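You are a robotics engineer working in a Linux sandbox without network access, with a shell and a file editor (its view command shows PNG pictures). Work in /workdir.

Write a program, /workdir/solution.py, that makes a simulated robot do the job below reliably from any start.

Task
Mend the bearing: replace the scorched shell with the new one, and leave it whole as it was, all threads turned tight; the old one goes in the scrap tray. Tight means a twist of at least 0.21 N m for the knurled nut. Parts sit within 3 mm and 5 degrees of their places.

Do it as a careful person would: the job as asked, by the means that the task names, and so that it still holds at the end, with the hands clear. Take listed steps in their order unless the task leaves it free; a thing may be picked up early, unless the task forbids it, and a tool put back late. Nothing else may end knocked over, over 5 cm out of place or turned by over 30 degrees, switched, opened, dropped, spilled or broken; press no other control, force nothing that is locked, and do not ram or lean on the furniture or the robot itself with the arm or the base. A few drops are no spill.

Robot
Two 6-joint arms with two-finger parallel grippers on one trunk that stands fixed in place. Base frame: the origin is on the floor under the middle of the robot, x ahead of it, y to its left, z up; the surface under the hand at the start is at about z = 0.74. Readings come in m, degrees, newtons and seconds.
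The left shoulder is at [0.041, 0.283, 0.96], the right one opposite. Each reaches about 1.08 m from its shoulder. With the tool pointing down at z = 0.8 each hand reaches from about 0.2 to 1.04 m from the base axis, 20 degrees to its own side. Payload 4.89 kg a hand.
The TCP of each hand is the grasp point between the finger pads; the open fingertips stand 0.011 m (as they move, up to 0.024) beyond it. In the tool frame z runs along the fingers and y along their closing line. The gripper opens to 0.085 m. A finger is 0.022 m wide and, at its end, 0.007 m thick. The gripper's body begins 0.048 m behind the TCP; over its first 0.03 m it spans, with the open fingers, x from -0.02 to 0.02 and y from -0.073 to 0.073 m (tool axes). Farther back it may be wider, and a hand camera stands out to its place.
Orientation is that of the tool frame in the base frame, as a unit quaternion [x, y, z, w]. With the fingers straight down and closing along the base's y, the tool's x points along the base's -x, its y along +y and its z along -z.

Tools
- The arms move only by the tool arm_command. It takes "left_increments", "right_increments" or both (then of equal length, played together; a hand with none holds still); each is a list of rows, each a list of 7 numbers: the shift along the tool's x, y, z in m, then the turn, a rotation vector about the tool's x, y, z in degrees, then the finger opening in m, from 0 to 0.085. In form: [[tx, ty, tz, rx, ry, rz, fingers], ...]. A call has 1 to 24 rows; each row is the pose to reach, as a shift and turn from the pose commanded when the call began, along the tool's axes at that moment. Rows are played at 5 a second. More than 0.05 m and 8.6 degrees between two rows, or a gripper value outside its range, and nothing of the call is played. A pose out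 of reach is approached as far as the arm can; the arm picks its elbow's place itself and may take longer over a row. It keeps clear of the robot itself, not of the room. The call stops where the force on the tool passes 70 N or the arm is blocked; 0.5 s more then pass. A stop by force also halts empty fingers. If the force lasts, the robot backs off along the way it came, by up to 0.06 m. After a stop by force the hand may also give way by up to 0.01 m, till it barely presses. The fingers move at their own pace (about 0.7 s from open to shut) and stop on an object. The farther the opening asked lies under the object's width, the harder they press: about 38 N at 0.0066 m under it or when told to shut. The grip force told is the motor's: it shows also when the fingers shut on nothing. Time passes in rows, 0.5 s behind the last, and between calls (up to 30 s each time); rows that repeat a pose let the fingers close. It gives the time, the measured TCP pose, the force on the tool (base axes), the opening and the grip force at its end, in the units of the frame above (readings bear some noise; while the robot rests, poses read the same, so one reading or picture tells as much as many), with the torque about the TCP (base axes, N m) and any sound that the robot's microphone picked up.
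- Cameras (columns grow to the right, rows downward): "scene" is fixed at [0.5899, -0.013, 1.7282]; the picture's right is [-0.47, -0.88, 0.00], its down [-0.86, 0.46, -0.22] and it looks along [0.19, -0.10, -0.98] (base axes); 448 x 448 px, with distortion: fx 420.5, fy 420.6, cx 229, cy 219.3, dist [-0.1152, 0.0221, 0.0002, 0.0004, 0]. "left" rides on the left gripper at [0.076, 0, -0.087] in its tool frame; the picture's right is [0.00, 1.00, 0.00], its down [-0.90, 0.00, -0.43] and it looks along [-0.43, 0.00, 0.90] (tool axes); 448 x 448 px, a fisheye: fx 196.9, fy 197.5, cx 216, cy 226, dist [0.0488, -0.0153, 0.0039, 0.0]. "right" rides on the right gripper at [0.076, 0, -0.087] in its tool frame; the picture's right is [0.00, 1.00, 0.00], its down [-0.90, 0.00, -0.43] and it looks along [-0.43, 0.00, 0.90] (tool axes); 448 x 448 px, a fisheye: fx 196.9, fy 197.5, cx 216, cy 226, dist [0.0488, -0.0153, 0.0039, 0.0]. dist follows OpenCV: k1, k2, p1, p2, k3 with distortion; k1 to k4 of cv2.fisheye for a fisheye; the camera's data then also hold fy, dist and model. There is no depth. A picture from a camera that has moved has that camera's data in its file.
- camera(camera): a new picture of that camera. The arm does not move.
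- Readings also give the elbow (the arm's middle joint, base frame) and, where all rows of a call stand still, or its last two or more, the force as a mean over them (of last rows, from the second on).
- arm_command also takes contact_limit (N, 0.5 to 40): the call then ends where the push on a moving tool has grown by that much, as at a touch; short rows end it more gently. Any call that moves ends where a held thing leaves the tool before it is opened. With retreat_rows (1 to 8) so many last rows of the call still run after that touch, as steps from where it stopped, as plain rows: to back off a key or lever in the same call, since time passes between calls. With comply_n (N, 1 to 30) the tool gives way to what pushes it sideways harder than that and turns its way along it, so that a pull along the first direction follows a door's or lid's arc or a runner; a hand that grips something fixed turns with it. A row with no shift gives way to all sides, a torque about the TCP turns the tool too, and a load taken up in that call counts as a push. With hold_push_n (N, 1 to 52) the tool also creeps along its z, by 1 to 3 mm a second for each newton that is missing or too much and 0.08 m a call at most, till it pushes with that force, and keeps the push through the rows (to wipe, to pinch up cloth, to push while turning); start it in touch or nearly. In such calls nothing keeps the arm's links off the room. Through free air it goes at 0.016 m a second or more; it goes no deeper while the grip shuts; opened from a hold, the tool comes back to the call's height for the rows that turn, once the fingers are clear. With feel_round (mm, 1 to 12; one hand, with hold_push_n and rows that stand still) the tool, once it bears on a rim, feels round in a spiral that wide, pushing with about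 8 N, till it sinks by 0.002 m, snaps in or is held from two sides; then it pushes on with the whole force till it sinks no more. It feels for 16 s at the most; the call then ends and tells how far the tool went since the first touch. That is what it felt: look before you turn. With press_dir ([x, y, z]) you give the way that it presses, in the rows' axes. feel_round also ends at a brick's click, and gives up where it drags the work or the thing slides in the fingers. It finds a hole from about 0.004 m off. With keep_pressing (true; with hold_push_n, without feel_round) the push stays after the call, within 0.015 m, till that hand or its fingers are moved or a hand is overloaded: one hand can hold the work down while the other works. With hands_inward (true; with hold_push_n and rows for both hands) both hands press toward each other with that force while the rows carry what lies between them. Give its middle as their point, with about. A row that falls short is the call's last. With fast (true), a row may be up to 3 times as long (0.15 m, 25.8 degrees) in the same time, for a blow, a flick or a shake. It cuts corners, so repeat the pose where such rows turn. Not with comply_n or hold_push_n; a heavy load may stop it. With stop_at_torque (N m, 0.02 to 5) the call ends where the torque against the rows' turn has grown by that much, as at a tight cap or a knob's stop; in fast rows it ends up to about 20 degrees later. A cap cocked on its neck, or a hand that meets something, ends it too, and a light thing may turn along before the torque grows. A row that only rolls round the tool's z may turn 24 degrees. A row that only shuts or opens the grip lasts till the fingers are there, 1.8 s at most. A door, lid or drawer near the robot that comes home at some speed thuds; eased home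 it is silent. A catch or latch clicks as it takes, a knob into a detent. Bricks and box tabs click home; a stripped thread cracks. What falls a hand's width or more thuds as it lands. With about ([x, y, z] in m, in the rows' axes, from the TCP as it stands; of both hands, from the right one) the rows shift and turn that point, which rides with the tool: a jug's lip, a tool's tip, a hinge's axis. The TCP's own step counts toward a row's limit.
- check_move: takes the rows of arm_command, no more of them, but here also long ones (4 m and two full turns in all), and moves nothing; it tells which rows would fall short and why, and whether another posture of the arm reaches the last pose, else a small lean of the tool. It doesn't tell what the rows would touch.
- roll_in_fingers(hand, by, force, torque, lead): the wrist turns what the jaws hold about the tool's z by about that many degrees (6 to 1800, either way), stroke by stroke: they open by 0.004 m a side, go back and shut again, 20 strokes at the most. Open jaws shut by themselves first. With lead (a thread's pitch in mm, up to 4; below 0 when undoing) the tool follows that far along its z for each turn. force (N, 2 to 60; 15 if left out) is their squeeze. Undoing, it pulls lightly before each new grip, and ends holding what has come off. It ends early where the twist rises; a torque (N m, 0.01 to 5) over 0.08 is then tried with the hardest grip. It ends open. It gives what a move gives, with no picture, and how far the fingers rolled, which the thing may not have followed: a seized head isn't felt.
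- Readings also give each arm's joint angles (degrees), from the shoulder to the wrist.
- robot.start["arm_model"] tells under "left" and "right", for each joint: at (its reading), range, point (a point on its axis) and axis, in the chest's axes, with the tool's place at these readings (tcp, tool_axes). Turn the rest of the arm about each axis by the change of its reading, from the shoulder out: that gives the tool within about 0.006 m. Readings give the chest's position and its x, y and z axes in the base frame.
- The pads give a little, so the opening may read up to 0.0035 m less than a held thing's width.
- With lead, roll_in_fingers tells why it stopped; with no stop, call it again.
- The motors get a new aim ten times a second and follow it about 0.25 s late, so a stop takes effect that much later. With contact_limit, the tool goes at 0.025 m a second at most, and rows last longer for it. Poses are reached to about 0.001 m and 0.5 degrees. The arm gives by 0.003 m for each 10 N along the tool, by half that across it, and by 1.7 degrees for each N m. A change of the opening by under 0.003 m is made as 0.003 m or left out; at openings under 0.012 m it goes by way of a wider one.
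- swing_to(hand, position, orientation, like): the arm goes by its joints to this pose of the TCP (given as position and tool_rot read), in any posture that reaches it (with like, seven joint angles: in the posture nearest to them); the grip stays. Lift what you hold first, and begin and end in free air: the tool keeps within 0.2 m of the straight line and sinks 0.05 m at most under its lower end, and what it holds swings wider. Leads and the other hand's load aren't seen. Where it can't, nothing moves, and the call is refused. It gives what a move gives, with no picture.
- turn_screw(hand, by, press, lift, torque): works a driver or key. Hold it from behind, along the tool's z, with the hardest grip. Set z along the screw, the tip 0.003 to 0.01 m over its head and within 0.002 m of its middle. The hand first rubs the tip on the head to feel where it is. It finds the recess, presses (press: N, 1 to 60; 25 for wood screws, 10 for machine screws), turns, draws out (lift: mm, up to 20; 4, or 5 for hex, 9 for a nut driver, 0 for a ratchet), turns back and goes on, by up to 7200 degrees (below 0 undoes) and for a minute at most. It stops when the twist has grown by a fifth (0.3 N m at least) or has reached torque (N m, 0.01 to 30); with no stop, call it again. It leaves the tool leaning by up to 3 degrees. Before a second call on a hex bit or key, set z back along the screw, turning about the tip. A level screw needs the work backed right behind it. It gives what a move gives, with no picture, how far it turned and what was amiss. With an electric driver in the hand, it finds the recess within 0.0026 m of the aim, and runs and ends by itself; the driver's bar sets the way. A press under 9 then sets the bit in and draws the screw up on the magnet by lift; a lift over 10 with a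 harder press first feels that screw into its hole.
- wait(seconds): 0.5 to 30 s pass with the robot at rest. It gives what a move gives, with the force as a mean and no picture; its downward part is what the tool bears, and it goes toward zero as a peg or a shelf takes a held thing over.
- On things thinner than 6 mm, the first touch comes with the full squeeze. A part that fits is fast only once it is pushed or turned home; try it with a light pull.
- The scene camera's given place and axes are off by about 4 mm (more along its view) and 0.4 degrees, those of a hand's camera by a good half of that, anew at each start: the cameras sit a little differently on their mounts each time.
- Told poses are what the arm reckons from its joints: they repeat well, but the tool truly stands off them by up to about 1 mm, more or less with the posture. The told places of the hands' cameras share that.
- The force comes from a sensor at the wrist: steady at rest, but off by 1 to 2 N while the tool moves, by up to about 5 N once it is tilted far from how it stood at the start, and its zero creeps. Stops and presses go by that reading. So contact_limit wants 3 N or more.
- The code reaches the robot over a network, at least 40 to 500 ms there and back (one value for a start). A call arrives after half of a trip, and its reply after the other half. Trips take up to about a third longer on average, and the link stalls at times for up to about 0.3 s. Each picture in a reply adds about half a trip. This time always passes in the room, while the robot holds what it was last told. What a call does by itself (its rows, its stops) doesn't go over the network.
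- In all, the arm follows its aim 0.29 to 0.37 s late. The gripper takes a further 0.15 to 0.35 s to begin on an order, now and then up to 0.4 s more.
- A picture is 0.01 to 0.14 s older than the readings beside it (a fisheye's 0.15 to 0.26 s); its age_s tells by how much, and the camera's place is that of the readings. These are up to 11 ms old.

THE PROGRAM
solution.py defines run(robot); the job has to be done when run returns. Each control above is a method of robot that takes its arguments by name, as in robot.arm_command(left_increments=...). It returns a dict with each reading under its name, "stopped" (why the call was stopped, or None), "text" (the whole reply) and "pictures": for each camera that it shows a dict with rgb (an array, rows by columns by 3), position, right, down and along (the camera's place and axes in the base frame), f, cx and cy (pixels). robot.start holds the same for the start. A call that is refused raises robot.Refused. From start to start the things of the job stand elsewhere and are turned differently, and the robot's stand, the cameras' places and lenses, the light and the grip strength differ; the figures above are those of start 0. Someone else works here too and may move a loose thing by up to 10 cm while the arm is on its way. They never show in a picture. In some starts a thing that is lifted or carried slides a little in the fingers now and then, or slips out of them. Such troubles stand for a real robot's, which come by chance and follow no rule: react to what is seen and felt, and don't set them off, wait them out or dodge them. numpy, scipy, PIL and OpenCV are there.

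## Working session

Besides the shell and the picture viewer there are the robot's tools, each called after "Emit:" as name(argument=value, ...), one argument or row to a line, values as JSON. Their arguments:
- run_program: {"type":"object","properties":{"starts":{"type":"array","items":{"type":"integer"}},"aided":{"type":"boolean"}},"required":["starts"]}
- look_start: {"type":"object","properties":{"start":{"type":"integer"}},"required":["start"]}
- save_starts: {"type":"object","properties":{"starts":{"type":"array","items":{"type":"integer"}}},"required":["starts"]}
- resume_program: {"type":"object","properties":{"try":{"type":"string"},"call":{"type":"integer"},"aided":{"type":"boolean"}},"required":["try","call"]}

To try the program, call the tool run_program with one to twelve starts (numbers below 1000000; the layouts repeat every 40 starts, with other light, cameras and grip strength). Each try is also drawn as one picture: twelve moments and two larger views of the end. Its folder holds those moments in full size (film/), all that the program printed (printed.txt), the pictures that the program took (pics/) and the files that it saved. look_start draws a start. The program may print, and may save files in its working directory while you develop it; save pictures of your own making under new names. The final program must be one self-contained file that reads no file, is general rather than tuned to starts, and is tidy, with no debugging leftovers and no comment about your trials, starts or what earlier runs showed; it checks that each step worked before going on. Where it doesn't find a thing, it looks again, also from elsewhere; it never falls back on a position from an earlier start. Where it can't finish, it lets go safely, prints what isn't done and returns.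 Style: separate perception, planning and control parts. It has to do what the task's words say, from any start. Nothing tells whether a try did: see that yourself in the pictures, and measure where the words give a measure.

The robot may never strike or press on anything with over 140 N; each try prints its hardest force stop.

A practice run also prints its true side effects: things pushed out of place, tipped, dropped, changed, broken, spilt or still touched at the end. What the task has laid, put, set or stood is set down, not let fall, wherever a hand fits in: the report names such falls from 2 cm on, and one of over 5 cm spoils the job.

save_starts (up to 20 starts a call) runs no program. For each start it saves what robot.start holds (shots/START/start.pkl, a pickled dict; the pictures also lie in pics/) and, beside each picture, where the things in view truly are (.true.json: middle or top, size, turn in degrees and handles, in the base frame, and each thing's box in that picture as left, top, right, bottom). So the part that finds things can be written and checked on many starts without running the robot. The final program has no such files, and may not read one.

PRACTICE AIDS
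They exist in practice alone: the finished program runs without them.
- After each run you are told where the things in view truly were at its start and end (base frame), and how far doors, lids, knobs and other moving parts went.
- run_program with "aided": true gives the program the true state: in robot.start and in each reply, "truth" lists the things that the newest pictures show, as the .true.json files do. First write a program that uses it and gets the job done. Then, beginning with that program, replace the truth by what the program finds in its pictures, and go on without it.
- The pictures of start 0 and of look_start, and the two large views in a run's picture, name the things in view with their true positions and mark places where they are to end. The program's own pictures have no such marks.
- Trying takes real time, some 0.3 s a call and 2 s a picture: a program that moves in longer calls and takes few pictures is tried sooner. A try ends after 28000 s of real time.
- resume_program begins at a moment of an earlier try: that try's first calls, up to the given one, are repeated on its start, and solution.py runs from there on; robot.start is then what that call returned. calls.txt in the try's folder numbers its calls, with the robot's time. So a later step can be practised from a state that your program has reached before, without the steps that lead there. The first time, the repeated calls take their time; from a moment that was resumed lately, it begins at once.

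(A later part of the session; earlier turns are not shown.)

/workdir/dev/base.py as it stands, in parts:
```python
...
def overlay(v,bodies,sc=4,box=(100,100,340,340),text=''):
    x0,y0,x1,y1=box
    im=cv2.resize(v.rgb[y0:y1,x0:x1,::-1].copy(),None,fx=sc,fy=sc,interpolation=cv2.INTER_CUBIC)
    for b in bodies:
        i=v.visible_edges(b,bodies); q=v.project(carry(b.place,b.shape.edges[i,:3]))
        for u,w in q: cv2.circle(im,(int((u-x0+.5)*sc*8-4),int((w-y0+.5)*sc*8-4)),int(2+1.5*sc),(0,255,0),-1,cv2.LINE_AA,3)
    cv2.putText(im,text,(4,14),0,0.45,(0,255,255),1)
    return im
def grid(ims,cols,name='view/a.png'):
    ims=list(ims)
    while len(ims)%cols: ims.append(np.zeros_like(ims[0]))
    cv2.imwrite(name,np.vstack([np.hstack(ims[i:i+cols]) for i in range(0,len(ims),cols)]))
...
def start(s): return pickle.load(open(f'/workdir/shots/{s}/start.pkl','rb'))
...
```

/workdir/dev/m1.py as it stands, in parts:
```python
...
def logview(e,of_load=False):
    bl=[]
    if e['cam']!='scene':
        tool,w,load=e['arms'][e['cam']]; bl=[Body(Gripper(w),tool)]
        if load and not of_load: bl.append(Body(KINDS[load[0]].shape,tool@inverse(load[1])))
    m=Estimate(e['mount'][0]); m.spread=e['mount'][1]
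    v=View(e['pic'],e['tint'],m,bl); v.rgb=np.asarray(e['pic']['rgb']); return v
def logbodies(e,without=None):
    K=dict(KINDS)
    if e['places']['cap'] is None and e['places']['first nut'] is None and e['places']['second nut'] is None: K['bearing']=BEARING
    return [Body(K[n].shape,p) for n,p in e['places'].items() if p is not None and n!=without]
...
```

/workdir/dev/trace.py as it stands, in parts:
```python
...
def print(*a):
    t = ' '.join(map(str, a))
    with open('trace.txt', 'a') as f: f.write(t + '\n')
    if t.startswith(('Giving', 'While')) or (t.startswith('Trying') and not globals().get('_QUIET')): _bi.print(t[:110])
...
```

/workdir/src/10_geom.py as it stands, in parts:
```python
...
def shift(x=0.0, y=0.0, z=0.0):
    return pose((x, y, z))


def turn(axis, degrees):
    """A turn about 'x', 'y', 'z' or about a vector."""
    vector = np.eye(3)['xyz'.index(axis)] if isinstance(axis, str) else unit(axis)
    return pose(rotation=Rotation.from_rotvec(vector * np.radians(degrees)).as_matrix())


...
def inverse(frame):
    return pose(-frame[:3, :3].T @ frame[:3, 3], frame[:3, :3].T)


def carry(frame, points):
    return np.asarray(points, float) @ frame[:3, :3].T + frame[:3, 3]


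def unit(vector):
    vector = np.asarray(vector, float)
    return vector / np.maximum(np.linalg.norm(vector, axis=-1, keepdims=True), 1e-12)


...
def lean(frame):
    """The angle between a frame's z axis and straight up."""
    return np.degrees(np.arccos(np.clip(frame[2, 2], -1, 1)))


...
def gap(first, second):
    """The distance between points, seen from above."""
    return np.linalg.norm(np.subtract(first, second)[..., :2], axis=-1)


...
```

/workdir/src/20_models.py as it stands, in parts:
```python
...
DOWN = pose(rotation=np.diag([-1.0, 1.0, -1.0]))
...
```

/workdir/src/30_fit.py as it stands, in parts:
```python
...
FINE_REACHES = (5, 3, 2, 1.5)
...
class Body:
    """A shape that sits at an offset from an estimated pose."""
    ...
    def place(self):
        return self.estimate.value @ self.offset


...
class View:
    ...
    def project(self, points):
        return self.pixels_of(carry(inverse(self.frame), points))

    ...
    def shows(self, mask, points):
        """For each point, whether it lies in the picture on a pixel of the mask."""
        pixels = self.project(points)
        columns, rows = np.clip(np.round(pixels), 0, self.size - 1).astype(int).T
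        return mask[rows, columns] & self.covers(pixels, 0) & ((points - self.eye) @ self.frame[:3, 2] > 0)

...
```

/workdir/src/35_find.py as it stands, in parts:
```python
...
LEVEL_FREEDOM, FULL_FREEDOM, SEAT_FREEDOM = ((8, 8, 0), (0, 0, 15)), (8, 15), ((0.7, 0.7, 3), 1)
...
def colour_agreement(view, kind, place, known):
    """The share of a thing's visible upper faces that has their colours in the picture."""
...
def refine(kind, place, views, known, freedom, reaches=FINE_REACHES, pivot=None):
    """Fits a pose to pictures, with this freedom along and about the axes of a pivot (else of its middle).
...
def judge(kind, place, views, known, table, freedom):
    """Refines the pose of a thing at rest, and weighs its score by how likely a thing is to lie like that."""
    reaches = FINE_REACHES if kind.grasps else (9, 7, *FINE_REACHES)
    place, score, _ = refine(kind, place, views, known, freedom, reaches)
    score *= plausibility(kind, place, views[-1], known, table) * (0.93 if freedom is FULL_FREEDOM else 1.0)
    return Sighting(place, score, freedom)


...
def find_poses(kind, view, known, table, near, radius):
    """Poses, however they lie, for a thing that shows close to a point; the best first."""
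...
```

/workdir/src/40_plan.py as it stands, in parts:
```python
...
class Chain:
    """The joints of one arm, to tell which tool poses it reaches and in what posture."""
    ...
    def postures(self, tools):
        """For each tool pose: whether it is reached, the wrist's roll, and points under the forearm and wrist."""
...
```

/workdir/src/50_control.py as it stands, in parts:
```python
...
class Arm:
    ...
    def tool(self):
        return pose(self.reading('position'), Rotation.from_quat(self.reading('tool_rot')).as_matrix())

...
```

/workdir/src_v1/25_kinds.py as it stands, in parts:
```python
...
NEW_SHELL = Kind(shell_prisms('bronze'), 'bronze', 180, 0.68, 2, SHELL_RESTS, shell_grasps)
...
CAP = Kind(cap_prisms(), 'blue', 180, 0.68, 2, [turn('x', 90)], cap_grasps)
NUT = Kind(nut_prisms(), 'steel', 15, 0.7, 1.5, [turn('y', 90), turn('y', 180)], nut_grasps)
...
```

```bash
cd /workdir && sed -n 226,300p runs/012_start10/trace.txt | grep -v "joint fit" | cut -c1-200; grep -E "sighting|transfer" runs/012_start10/trace.txt | tail -70 | cut -c1-170 | head -50
```

```text
    #207 387.4 l n3 [713.5 -7.2 870.5] h-90.0 l0.3 j6 -67 F[-0.2, -1.2, 0.8] Mz-0.01 w85.1 g0   
  view 18 (#209) left
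  sighting cap 0.86L mid [712.8, 32.1, 762.5] h90 l0 ['[0.712, 0.033, 0.762] y-90 t0'] next ['0.30'] (0.3s)
  transfer left cap cost 0.8 w13 take [712.8 32.1 795.7] h-0.1 l0.0 put [810.8 -10.2 786.0] h90.1 l0.1 (0.1s)
    #210 392.1 l n12 [712.7 31.9 851.7] h-0.2 l0.3 j6 20 F[0.0, -1.1, -0.1] Mz-0.01 w85.1 g0   
    #211 393.6 l n1 [713.2 32.1 840.8] h-0.3 l0.4 j6 20 F[-0.4, -0.9, 0.2] Mz0.00 w25.9 g0   
    #212 396.3 l n10 [713.2 31.8 795.7] h-0.3 l0.4 j6 20 F[0.0, -0.6, 0.6] Mz0.00 w25.9 g0 {'contact': 5.0}  
    #213 398.1 l n1 [713.0 32.6 795.7] h0.2 l0.3 j6 21 F[-0.6, -0.4, 0.4] Mz-0.02 w12.8 g43   
    #214 400.0 l n6 [713.3 32.2 846.1] h0.2 l0.3 j6 21 F[-0.5, -0.8, -5.1] Mz-0.02 w12.8 g44   
    #215 401.1 l n2 [713.4 32.5 901.8] h0.2 l0.3 j6 21 F[-0.2, -0.3, -5.0] Mz-0.01 w12.8 g43   
    #216 402.3 l n3 [792.6 -2.6 902.5] h0.2 l0.3 j6 21 F[-0.6, -0.6, -4.4] Mz0.00 w12.8 g44   
DROP cap [792.5 -2.8 846.9] h90.2 l0.3
    #217 403.5 l n1 [792.4 -2.4 902.1] h0.2 l0.3 j6 21 F[-0.3, -0.7, 0.4] Mz-0.01 w21.2 g0   
    #218 404.8 l n1 [792.4 -2.4 902.1] h0.2 l0.3 j6 21 F[-0.3, -0.9, 0.0] Mz-0.01 w4.9 g0   
Trying again: the cap slipped out of the fingers.
    #220 406.7 l n1 [792.6 -2.6 935.6] h0.2 l0.4 j6 21 F[0.0, -0.9, 0.0] Mz-0.01 w4.3 g0   
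    #221 408.2 l n1 [832.3 -2.6 935.6] h-0.3 l0.5 j6 20 F[-0.8, -1.2, 0.4] Mz-0.01 w84.8 g0   
  view 19 (#223) left
  sighting cap 0.41F mid [735.8, 57.7, 803.8] h-142 l132 ['[0.727, 0.072, 0.758] y-162 t129'] next ['0.41'] (2.2s)
    #224 413.1 l n4 [770.8 37.9 935.0] h-30.3 l0.3 j6 -12 F[-0.2, -1.4, 0.2] Mz0.00 w84.8 g0   
  view 20 (#226) left
  sighting cap 0.37F mid [729.7, 64.6, 781.2] h18 l21 ['[0.727, 0.072, 0.758] y-162 t129'] next ['0.33'] (2.8s)
    #227 420.9 l n15 [729.8 64.0 936.3] h-150.2 l0.3 j6 -132 F[0.2, -0.9, 0.1] Mz-0.02 w84.8 g0   
    #228 421.7 l n1 [729.3 64.9 919.9] h-150.1 l0.3 j6 -132 F[-0.5, -1.0, 0.6] Mz0.00 w84.8 g0   
  view 21 (#230) left
  sighting cap 0.43F mid [726.6, 71.3, 760.1] h-161 l126 ['[0.727, 0.072, 0.758] y-162 t129'] next ['0.35'] (2.7s)
    #231 428.0 l n8 [727.3 71.3 920.3] h-89.7 l0.1 j6 -72 F[-0.4, -0.7, 0.7] Mz0.00 w84.8 g0   
  view 22 (#233) left
  sighting cap 0.63F mid [728.0, 71.8, 759.0] h-162 l128 ['[0.727, 0.072, 0.758] y-162 t129'] next ['0.33'] (3.2s)
  transfer left cap None (0.0s)
  transfer left cap None (0.0s)
  transfer right cap None (0.0s)
  transfer left cap None (0.0s)
  transfer right cap None (0.0s)
Trying again: there is no way to take the cap where it lies.
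    #234 434.8 l n2 [727.6 31.6 870.0] h-89.8 l0.2 j6 -70 F[-0.5, -0.8, 0.1] Mz0.00 w84.8 g0   
  view 23 (#236) left
  sighting cap 0.36F mid [734.4, 74.5, 792.3] h-165 l19 ['[0.727, 0.072, 0.758] y-162 t129'] next ['0.33'] (2.4s)
    #237 441.5 l n12 [731.8 74.9 870.4] h3.9 l0.2 j6 21 F[-0.2, -0.9, 0.5] Mz0.00 w84.8 g0   
    #238 444.4 l n11 [734.5 114.4 870.4] h90.2 l0.1 j6 104 F[-0.5, -1.1, 0.6] Mz-0.01 w84.8 g0   
  view 24 (#240) left
  sighting cap 0.83L mid [713.1, 32.5, 762.5] h90 l0 ['[0.712, 0.033, 0.762] y-90 t0'] next ['0.42'] (0.2s)
  sighting scorched shell 0.75S mid [811.3, -10.1, 800.8] h90 l0 ['[0.811, -0.01, 0.8] y-90 t0'] next ['0.48'] (2.2s)
  sighting scrap tray 0.66L mid [780.6, 174.6, 756.0] h90 l0 ['[0.78, 0.175, 0.756] y-90 t0'] next ['0.32'] (0.2s)
  sighting scorched shell 0.78L mid [781.8, 174.6, 758.3] h91 l0 ['[0.781, 0.175, 0.758] y-89 t0'] next ['0.39'] (0.2s)
  sighting scrap tray 0.67L mid [780.9, 174.2, 756.0] h90 l0 ['[0.78, 0.175, 0.756] y-90 t0'] next ['0.26'] (0.2s)
  sighting new shell 0.92L mid [865.4, -195.1, 754.3] h-1 l0 ['[0.865, -0.194, 0.754] y179 t0'] next ['0.41'] (0.2s)
  transfer left new shell None (0.0s)
  transfer left new shell cost 0.7 w45 take [852.6 -194.9 778.6] h-1.3 l30.0 put [675.8 -130.2 740.0] h90.0 l0.0 (1.3s)
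  sighting new shell 0.93L mid [865.4, -196.6, 754.3] h-1 l0 ['[0.865, -0.195, 0.754] y179 t0'] next ['0.44'] (0.3s)
  transfer left new shell None (0.0s)
  transfer left new shell cost 0.7 w45 take [852.6 -196.3 778.6] h-1.3 l30.0 put [675.8 -130.2 740.0] h90.0 l0.0 (1.5s)
  sighting new shell 0.89L mid [676.9, -129.6, 754.3] h90 l0 ['[0.676, -0.129, 0.755] y90 t0'] next ['0.50'] (0.3s)
  transfer left new shell cost 0.6 w45 take [676.9 -129.6 781.6] h-89.9 l0.0 put [810.8 -10.2 786.0] h90.1 l0.1 (0.1s)
  sighting new shell 0.79S mid [811.1, -10.5, 800.8] h90 l1 ['[0.81, -0.01, 0.8] y90 t0'] next [] (1.9s)
  sighting cap 0.86L mid [712.8, 32.1, 762.5] h90 l0 ['[0.712, 0.033, 0.762] y-90 t0'] next ['0.30'] (0.3s)
  transfer left cap cost 0.8 w13 take [712.8 32.1 795.7] h-0.1 l0.0 put [810.8 -10.2 786.0] h90.1 l0.1 (0.1s)
  sighting cap 0.41F mid [735.8, 57.7, 803.8] h-142 l132 ['[0.727, 0.072, 0.758] y-162 t129'] next ['0.41'] (2.2s)
  sighting cap 0.37F mid [729.7, 64.6, 781.2] h18 l21 ['[0.727, 0.072, 0.758] y-162 t129'] next ['0.33'] (2.8s)
  sighting cap 0.43F mid [726.6, 71.3, 760.1] h-161 l126 ['[0.727, 0.072, 0.758] y-162 t129'] next ['0.35'] (2.7s)
  sighting cap 0.63F mid [728.0, 71.8, 759.0] h-162 l128 ['[0.727, 0.072, 0.758] y-162 t129'] next ['0.33'] (3.2s)
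  transfer left cap None (0.0s)
  transfer left cap None (0.0s)
  transfer right cap None (0.0s)
  transfer left cap None (0.0s)
  transfer right cap None (0.0s)
  sighting cap 0.36F mid [734.4, 74.5, 792.3] h-165 l19 ['[0.727, 0.072, 0.758] y-162 t129'] next ['0.33'] (2.4s)
  sighting cap 0.31L mid [728.1, 70.3, 762.5] h18 l0 ['[0.727, 0.072, 0.758] y-162 t129'] next ['0.28'] (2.9s)
  sighting cap 0.35L mid [728.1, 70.5, 762.5] h18 l0 ['[0.727, 0.072, 0.758] y-162 t129'] next ['0.30'] (3.2s)
  sighting cap 0.34L mid [728.4, 70.6, 762.5] h19 l0 ['[0.727, 0.072, 0.758] y-162 t129'] next ['0.32'] (2.9s)
  sighting cap 0.32F mid [726.7, 66.3, 780.3] h-163 l22 ['[0.727, 0.072, 0.758] y-162 t129'] next ['0.30'] (2.7s)
  sighting cap 0.30F mid [725.8, 71.0, 759.7] h-161 l128 ['[0.727, 0.072, 0.758] y-162 t129'] next ['0.29'] (4.0s)
  sighting cap 0.65F mid [728.0, 71.3, 758.7] h-162 l128 ['[0.727, 0.072, 0.758] y-162 t129'] next ['0.35'] (2.9s)
  transfer left cap None (0.0s)
  transfer left cap None (0.0s)
  transfer right cap None (0.0s)
  transfer left cap None (0.0s)
  transfer right cap None (0.0s)
  sighting cap 0.37F mid [734.4, 74.6, 792.4] h-165 l18 ['[0.727, 0.072, 0.758] y-162 t129'] next ['0.34'] (2.7s)
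  sighting cap 0.31L mid [728.3, 70.4, 762.5] h18 l0 ['[0.727, 0.072, 0.758] y-162 t129'] next ['0.29'] (3.1s)
  sighting cap 0.34L mid [728.1, 70.4, 762.5] h18 l0 ['[0.727, 0.072, 0.758] y-162 t129'] next ['0.30'] (2.7s)
  sighting cap 0.34L mid [728.1, 70.4, 762.5] h19 l0 ['[0.727, 0.072, 0.758] y-162 t129'] next ['0.32'] (3.0s)
  sighting cap 0.31F mid [726.6, 66.1, 780.9] h-163 l21 ['[0.727, 0.072, 0.758] y-162 t129'] next ['0.29'] (2.0s)
  sighting cap 0.30F mid [725.5, 70.7, 759.4] h-162 l127 ['[0.727, 0.072, 0.758] y-162 t129'] next ['0.28'] (3.1s)
  sighting cap 0.52F mid [727.8, 71.2, 758.4] h-162 l127 ['[0.727, 0.072, 0.758] y-162 t129'] next ['0.36'] (3.7s)
  sighting cap 0.64F mid [727.9, 71.6, 759.1] h-162 l128 ['[0.727, 0.072, 0.758] y-162 t129'] next ['0.34'] (4.1s)
  transfer left cap None (0.0s)
  transfer left cap None (0.0s)
  transfer right cap None (0.0s)
  transfer left cap None (0.0s)
  transfer right cap None (0.0s)
```

```bash
cd /workdir && cat > dev/t1.py <<'EOF'
exec(open('dev/m1.py').read().split("if __name__")[0])
for n,k in (('shell',NEW_SHELL),('cap',CAP),('nut',NUT)): print(n,len(k.grasps),len(k.seating),len(k.shape.outline),len(k.shape.points))
st=start(0); ch=Chain(st,'left')
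print(ch.axes.round(2),ch.points.round(3),ch.home,ch.limits,ch.tool.round(3))
rng=np.random.default_rng(0)
for n in (100,1000,10000):
    T=np.array([shift(*rng.uniform([.65,-.15,.78],[.9,.2,.85]))@turn('z',rng.uniform(0,360))@turn('y',rng.uniform(0,55))@turn('z',rng.uniform(0,360))@DOWN for _ in range(n)])
    t=time.time(); g,_,_=ch.postures(T); print(n,time.time()-t,g.mean())
# reach by tilt direction
for p in ((.72,-.07),(.70,.05),(.68,.15),(.75,-.15)):
  for h in ('left','right'):
    c=Chain(st,h)
    T=np.array([shift(*p,0.82)@turn('z',a)@turn('y',45)@DOWN for a in range(0,360,30)])
    T2=np.array([t@turn('z',180) for t in T])
    print(p,h,c.postures(T)[0].astype(int),c.postures(T2)[0].astype(int))
EOF
python3 dev/t1.py
```

```text
shell 944 2 787 558
cap 90 4 1482 1076
nut 8664 24 732 340
[[ 0.    0.   -1.  ]
 [ 0.14  0.99  0.  ]
 [ 0.14  0.99  0.  ]
 [-0.14 -0.99  0.  ]
 [ 0.99 -0.14  0.  ]
 [-0.   -0.    1.  ]] [[0.06  0.42  0.96 ]
 [0.041 0.283 0.96 ]
 [0.156 0.4   1.373]
 [0.536 0.347 1.292]
 [0.519 0.222 1.292]
 [0.618 0.208 1.192]] [  7.86  13.42  88.63 102.07  90.01   7.88] [[-162.  162.]
 [ -87.  104.]
 [  14.  156.]
 [ -58.  265.]
 [-162.  162.]
 [-167.  167.]] [[-1.00e+00 -1.00e-03  0.00e+00  6.18e-01]
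 [-1.00e-03  1.00e+00  0.00e+00  2.08e-01]
 [-1.00e-03  0.00e+00 -1.00e+00  1.05e+00]
 [ 0.00e+00  0.00e+00  0.00e+00  1.00e+00]]
100 0.02386307716369629 0.7
1000 0.15039372444152832 0.705
10000 1.391444206237793 0.6915
(0.72, -0.07) left [0 0 1 1 1 0 1 1 1 0 0 0] [0 0 1 1 1 1 1 1 1 0 0 0]
(0.72, -0.07) right [0 0 0 1 1 1 1 0 1 1 1 1] [0 0 0 1 1 1 1 1 1 1 1 1]
(0.7, 0.05) left [0 1 1 1 1 0 1 1 1 1 1 0] [0 1 1 1 1 1 1 1 1 1 1 0]
(0.7, 0.05) right [0 0 0 0 1 1 1 0 1 1 1 1] [0 0 0 0 1 1 1 1 1 1 1 1]
(0.68, 0.15) left [1 1 1 1 1 1 0 1 1 1 1 1] [0 1 1 1 1 1 1 1 1 1 1 0]
(0.68, 0.15) right [0 0 0 0 1 1 1 0 1 1 1 0] [0 0 0 0 1 1 1 1 1 1 1 0]
(0.75, -0.15) left [0 0 1 1 1 0 1 1 0 0 0 0] [0 0 1 1 1 1 1 1 0 0 0 0]
(0.75, -0.15) right [0 0 1 1 1 1 0 1 1 1 1 1] [0 0 1 1 1 1 1 1 1 1 1 1]
```

```bash
cd /workdir && cat > dev/n1.py <<'EOF'
# upright against upside-down nuts in logged close views
exec(open('dev/m1.py').read().split("if __name__")[0])
ims=[]
for run in sorted(glob.glob('runs/01[12]_*')):
    try: L=pickle.load(open(f'{run}/log.pkl','rb'))
    except Exception: continue
    cnt=0
    for k,e in enumerate(L):
        if 'nut' not in e.get('part','') or not e['truth']: continue
        for t in e['truth']:
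            if t['name']=='knurled nut' and 'centre' in t and abs(t['centre'][2]-.748)<.002 and gap(t['centre'],e['point'])<0.02 and (t['tilt']>170 or cnt<1):
                cnt+=1
                v=logview(e); known=logbodies(e,e['part'])
                sc=[judge(NUT,shift(*t['centre'][:2],e['table'])@r,[v],known,e['table'],LEVEL_FREEDOM) for r in (NUT.rests[0],NUT.rests[2])]
                ob=np.degrees(np.arccos(unit(v.eye-t['centre'])[2]))
                print(run[5:],k,'tilt',t['tilt'],'up %.2f down %.2f'%(sc[0].score,sc[1].score),'oblique %.0f'%ob,'dist %.2f'%np.linalg.norm(v.eye-t['centre']))
                c=np.clip(v.project(np.array([t['centre']]))[0].astype(int),25,420)
                if len(ims)<28 and cnt<3: ims.append(overlay(v,[],5,(c[0]-22,c[1]-22,c[0]+22,c[1]+22),'%s %d t%d'%(run[9:],k,t['tilt'])))
grid(ims,7)
EOF
python3 dev/n1.py
```

```text
012_start10 7 tilt 0 up 0.89 down 0.57 oblique 8 dist 0.26
012_start14 6 tilt 0 up 0.88 down 0.59 oblique 8 dist 0.27
012_start16 27 tilt 0 up 0.81 down 0.51 oblique 9 dist 0.21
012_start18 7 tilt 180 up 0.83 down 0.77 oblique 9 dist 0.26
012_start5 7 tilt 180 up 0.85 down 0.79 oblique 7 dist 0.26
012_start5 23 tilt 180 up 0.77 down 0.73 oblique 10 dist 0.21
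012_start5 24 tilt 180 up 0.75 down 0.76 oblique 10 dist 0.21
012_start5 34 tilt 180 up 0.84 down 0.77 oblique 6 dist 0.20
012_start5 54 tilt 180 up 0.79 down 0.72 oblique 9 dist 0.21
012_start9 7 tilt 0 up 0.84 down 0.55 oblique 8 dist 0.25
```

View /workdir/view/a.png

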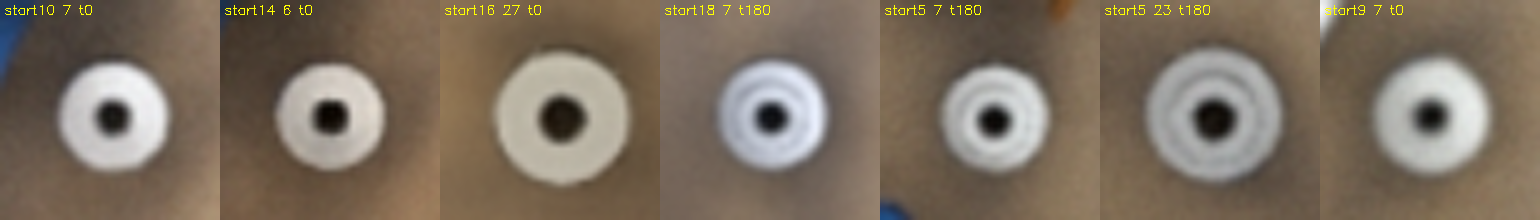

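```bash
cd /workdir && cat > dev/n2.py <<'EOF'
exec(open('dev/m1.py').read().split("if __name__")[0])
rows=[]; ims=[]
for run in sorted(glob.glob('runs/01[2]_*')):
    L=pickle.load(open(f'{run}/log.pkl','rb'))
    for k,e in enumerate(L):
        if e['cam']=='scene' or not e['truth']: continue
        v=None
        tool,w,load=e['arms'][e['cam']]
        for t in e['truth']:
            if t['name']!='knurled nut' or 'centre' not in t: continue
            if load and 'nut' in load[0] and np.linalg.norm(tool[:3,3]-t['centre'])<0.03 and (t['tilt']<3 or t['tilt']>177):
                v=logview(e,True); known=logbodies(e); pl=tool@inverse(load[1]); pads=tool@shift(z=.015)
                sc=[refine(NUT,p,[v],known,((1.5,0.3,1),(0.3,0.5,.5)),FINE_REACHES,pads) for p in (pl,pl@shift(z=.017)@turn('x',180))]
                print('held',run[5:],k,t['tilt'],'up %.2f down %.2f'%(sc[0].score,sc[1].score))
                c=np.clip(v.project(np.array([t['centre']]))[0].astype(int),45,400)
                if len(ims)<12: ims.append(overlay(v,[],3,(c[0]-40,c[1]-40,c[0]+40,c[1]+40),'%s %d t%d'%(run[9:],k,t['tilt'])))
                v=None
            elif abs(t['centre'][2]-.748)<.002:
                v=v or logview(e); c=np.array(t['centre'])
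                if np.linalg.norm(v.eye-c)>0.33 or not v.shows(~v.hidden,c[None])[0]: continue
                known=[b for b in logbodies(e) if b.shape is not NUT.shape]
                sc=[judge(NUT,shift(*c[:2],e['table'])@r,[v],known,e['table'],LEVEL_FREEDOM) for r in (NUT.rests[0],NUT.rests[2])]
                rows.append((t['tilt']>90,np.degrees(np.arccos(unit(v.eye-c)[2])),sc[0].score,sc[1].score))
rows=np.array(rows); rows=rows[rows[:,2:].max(1)>0.4]
for d in (0,1):
    for a in range(0,60,10):
        r=rows[(rows[:,0]==d)&(rows[:,1]>=a)&(rows[:,1]<a+10)]
        if len(r): print('down' if d else 'up',a,len(r),'up %.2f down %.2f'%tuple(r[:,2:].mean(0)),'ratio',np.percentile(r[:,3]/r[:,2],[0,10,50,90,100]).round(2))
grid(ims,6)
EOF
python3 dev/n2.py
```

```text
held 012_start14 18 0 up 0.70 down 0.40
held 012_start14 20 1 up 0.80 down 0.23
held 012_start16 28 1 up 0.70 down 0.36
held 012_start16 35 1 up 0.85 down 0.42
held 012_start5 25 180 up 0.39 down 0.62
held 012_start5 30 180 up 0.37 down 0.61
held 012_start5 35 180 up 0.32 down 0.59
held 012_start5 40 180 up 0.36 down 0.59
held 012_start5 45 180 up 0.40 down 0.63
held 012_start5 50 180 up 0.31 down 0.55
held 012_start5 53 178 up 0.60 down 0.31
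held 012_start5 55 180 up 0.35 down 0.65
held 012_start5 60 180 up 0.32 down 0.62
held 012_start9 29 0 up 0.61 down 0.25
held 012_start9 31 1 up 0.54 down 0.29
up 0 25 up 0.87 down 0.57 ratio [0.62 0.63 0.65 0.68 0.71]
up 10 46 up 0.78 down 0.46 ratio [0.45 0.52 0.6  0.66 0.68]
up 20 55 up 0.82 down 0.45 ratio [0.44 0.49 0.55 0.58 0.63]
up 30 52 up 0.81 down 0.44 ratio [0.27 0.41 0.55 0.63 0.75]
up 40 30 up 0.77 down 0.45 ratio [0.3  0.39 0.59 0.75 1.36]
up 50 2 up 0.75 down 0.56 ratio [0.7  0.71 0.74 0.78 0.79]
down 0 7 up 0.81 down 0.77 ratio [0.92 0.92 0.93 0.98 1.01]
down 10 14 up 0.72 down 0.66 ratio [0.77 0.79 0.95 0.97 1.01]
down 20 17 up 0.69 down 0.68 ratio [0.89 0.94 0.97 1.17 1.4 ]
down 30 17 up 0.75 down 0.75 ratio [0.93 0.95 1.   1.03 1.43]
down 40 7 up 0.71 down 0.76 ratio [1.   1.02 1.05 1.1  1.14]
down 50 16 up 0.71 down 0.76 ratio [0.88 0.98 1.05 1.22 1.77]
```

View /workdir/view/a.png

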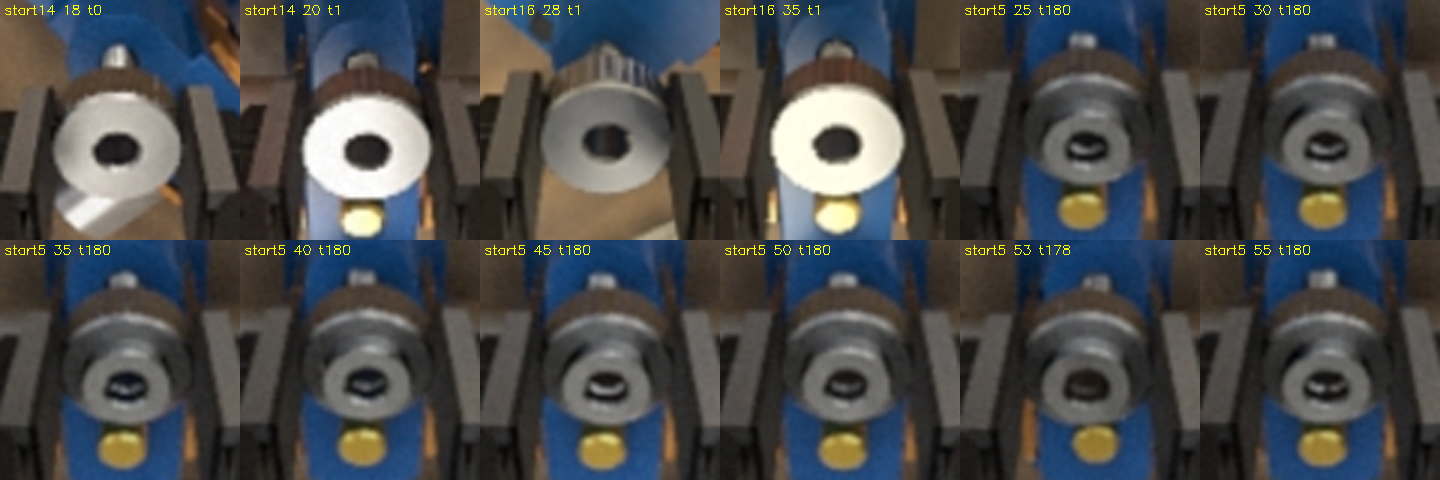

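```bash
cd /workdir && cat > dev/n3.py <<'EOF'
exec(open('dev/m1.py').read().split("if __name__")[0])
ims=[]
for run in sorted(glob.glob('runs/01[12]_*')):
    try: L=pickle.load(open(f'{run}/log.pkl','rb'))
    except Exception: continue
    cnt=0
    for k,e in enumerate(L):
        if e['cam']=='scene' or not e['truth']: continue
        for t in e['truth']:
            if t['name']!='knurled nut' or 'centre' not in t or not 30<t['tilt']<150: continue
            c=np.array(t['centre']); v=logview(e)
            if np.linalg.norm(v.eye-c)>0.3 or not v.shows(~v.hidden,c[None])[0] or unit(v.eye-c)[2]<0.8: continue
            cnt+=1
            if cnt>3: continue
            known=[b for b in logbodies(e) if b.shape is not NUT.shape or np.linalg.norm(b.place[:3,3]-c)>0.05 and b.place[2,3]<0.82]
            S=find_poses(NUT,v,known,e['table'],c,0.03)
            s=S[0] if S else None
            print(run[5:],k,t['centre'],t['yaw'],t['tilt'],s and ('%.2f'%s.score,np.round(carry(s.place,NUT.shape.middle)*1000,1),'l%.0f'%lean(s.place),'col %.2f'%colour_agreement(v,NUT,s.place,known),np.round(s.place[:3,2],2)))
            c=np.clip(v.project(c[None])[0].astype(int),25,420); box=(c[0]-22,c[1]-22,c[0]+22,c[1]+22)
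            ims.append(overlay(v,[],5,box,'%s %d t%d'%(run[9:],k,t['tilt'])))
            ims.append(overlay(v,[Body(NUT.shape,s.place)] if s else [],5,box))
grid(ims,8)
EOF
python3 dev/n3.py
```

```text
011_start6 6 [0.799, 0.01, 0.83] 166.0 90 ('0.53', array([798.8,   9.6, 829.3]), 'l88', 'col 0.93', array([0.28, 0.96, 0.04]))
011_start6 7 [0.799, 0.01, 0.83] 166.0 90 ('0.48', array([797.5,   4.1, 828.6]), 'l46', 'col 0.72', array([0.09, 0.72, 0.69]))
011_start6 11 [0.704, -0.009, 0.754] 90.0 90 ('0.68', array([703.8,  -9.3, 753.7]), 'l90', 'col 0.94', array([-1.  ,  0.01, -0.  ]))
012_start13 6 [0.719, 0.011, 0.752] 83.0 44 ('0.58', array([717.5,   9.8, 753.9]), 'l90', 'col 0.77', array([-0.73, -0.68,  0.  ]))
012_start13 7 [0.719, 0.011, 0.752] 83.0 44 ('0.53', array([716.7,  10.7, 762.7]), 'l0', 'col 0.77', array([-0., -0.,  1.]))
012_start13 8 [0.719, 0.011, 0.752] 83.0 44 ('0.79', array([717.7,   7.8, 755.5]), 'l13', 'col 0.97', array([-0.08, -0.22,  0.97]))
012_start18 8 [0.726, 0.042, 0.752] 66.0 44 ('0.51', array([725.7,  38.9, 756.5]), 'l81', 'col 0.67', array([0.47, 0.87, 0.15]))
012_start18 9 [0.726, 0.042, 0.752] 66.0 44 ('0.56', array([726.4,  40.5, 755.3]), 'l49', 'col 0.73', array([0.67, 0.34, 0.66]))
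012_start18 10 [0.726, 0.042, 0.752] 66.0 44 ('0.67', array([728.2,  43.4, 762.8]), 'l0', 'col 0.80', array([0., 0., 1.]))
```

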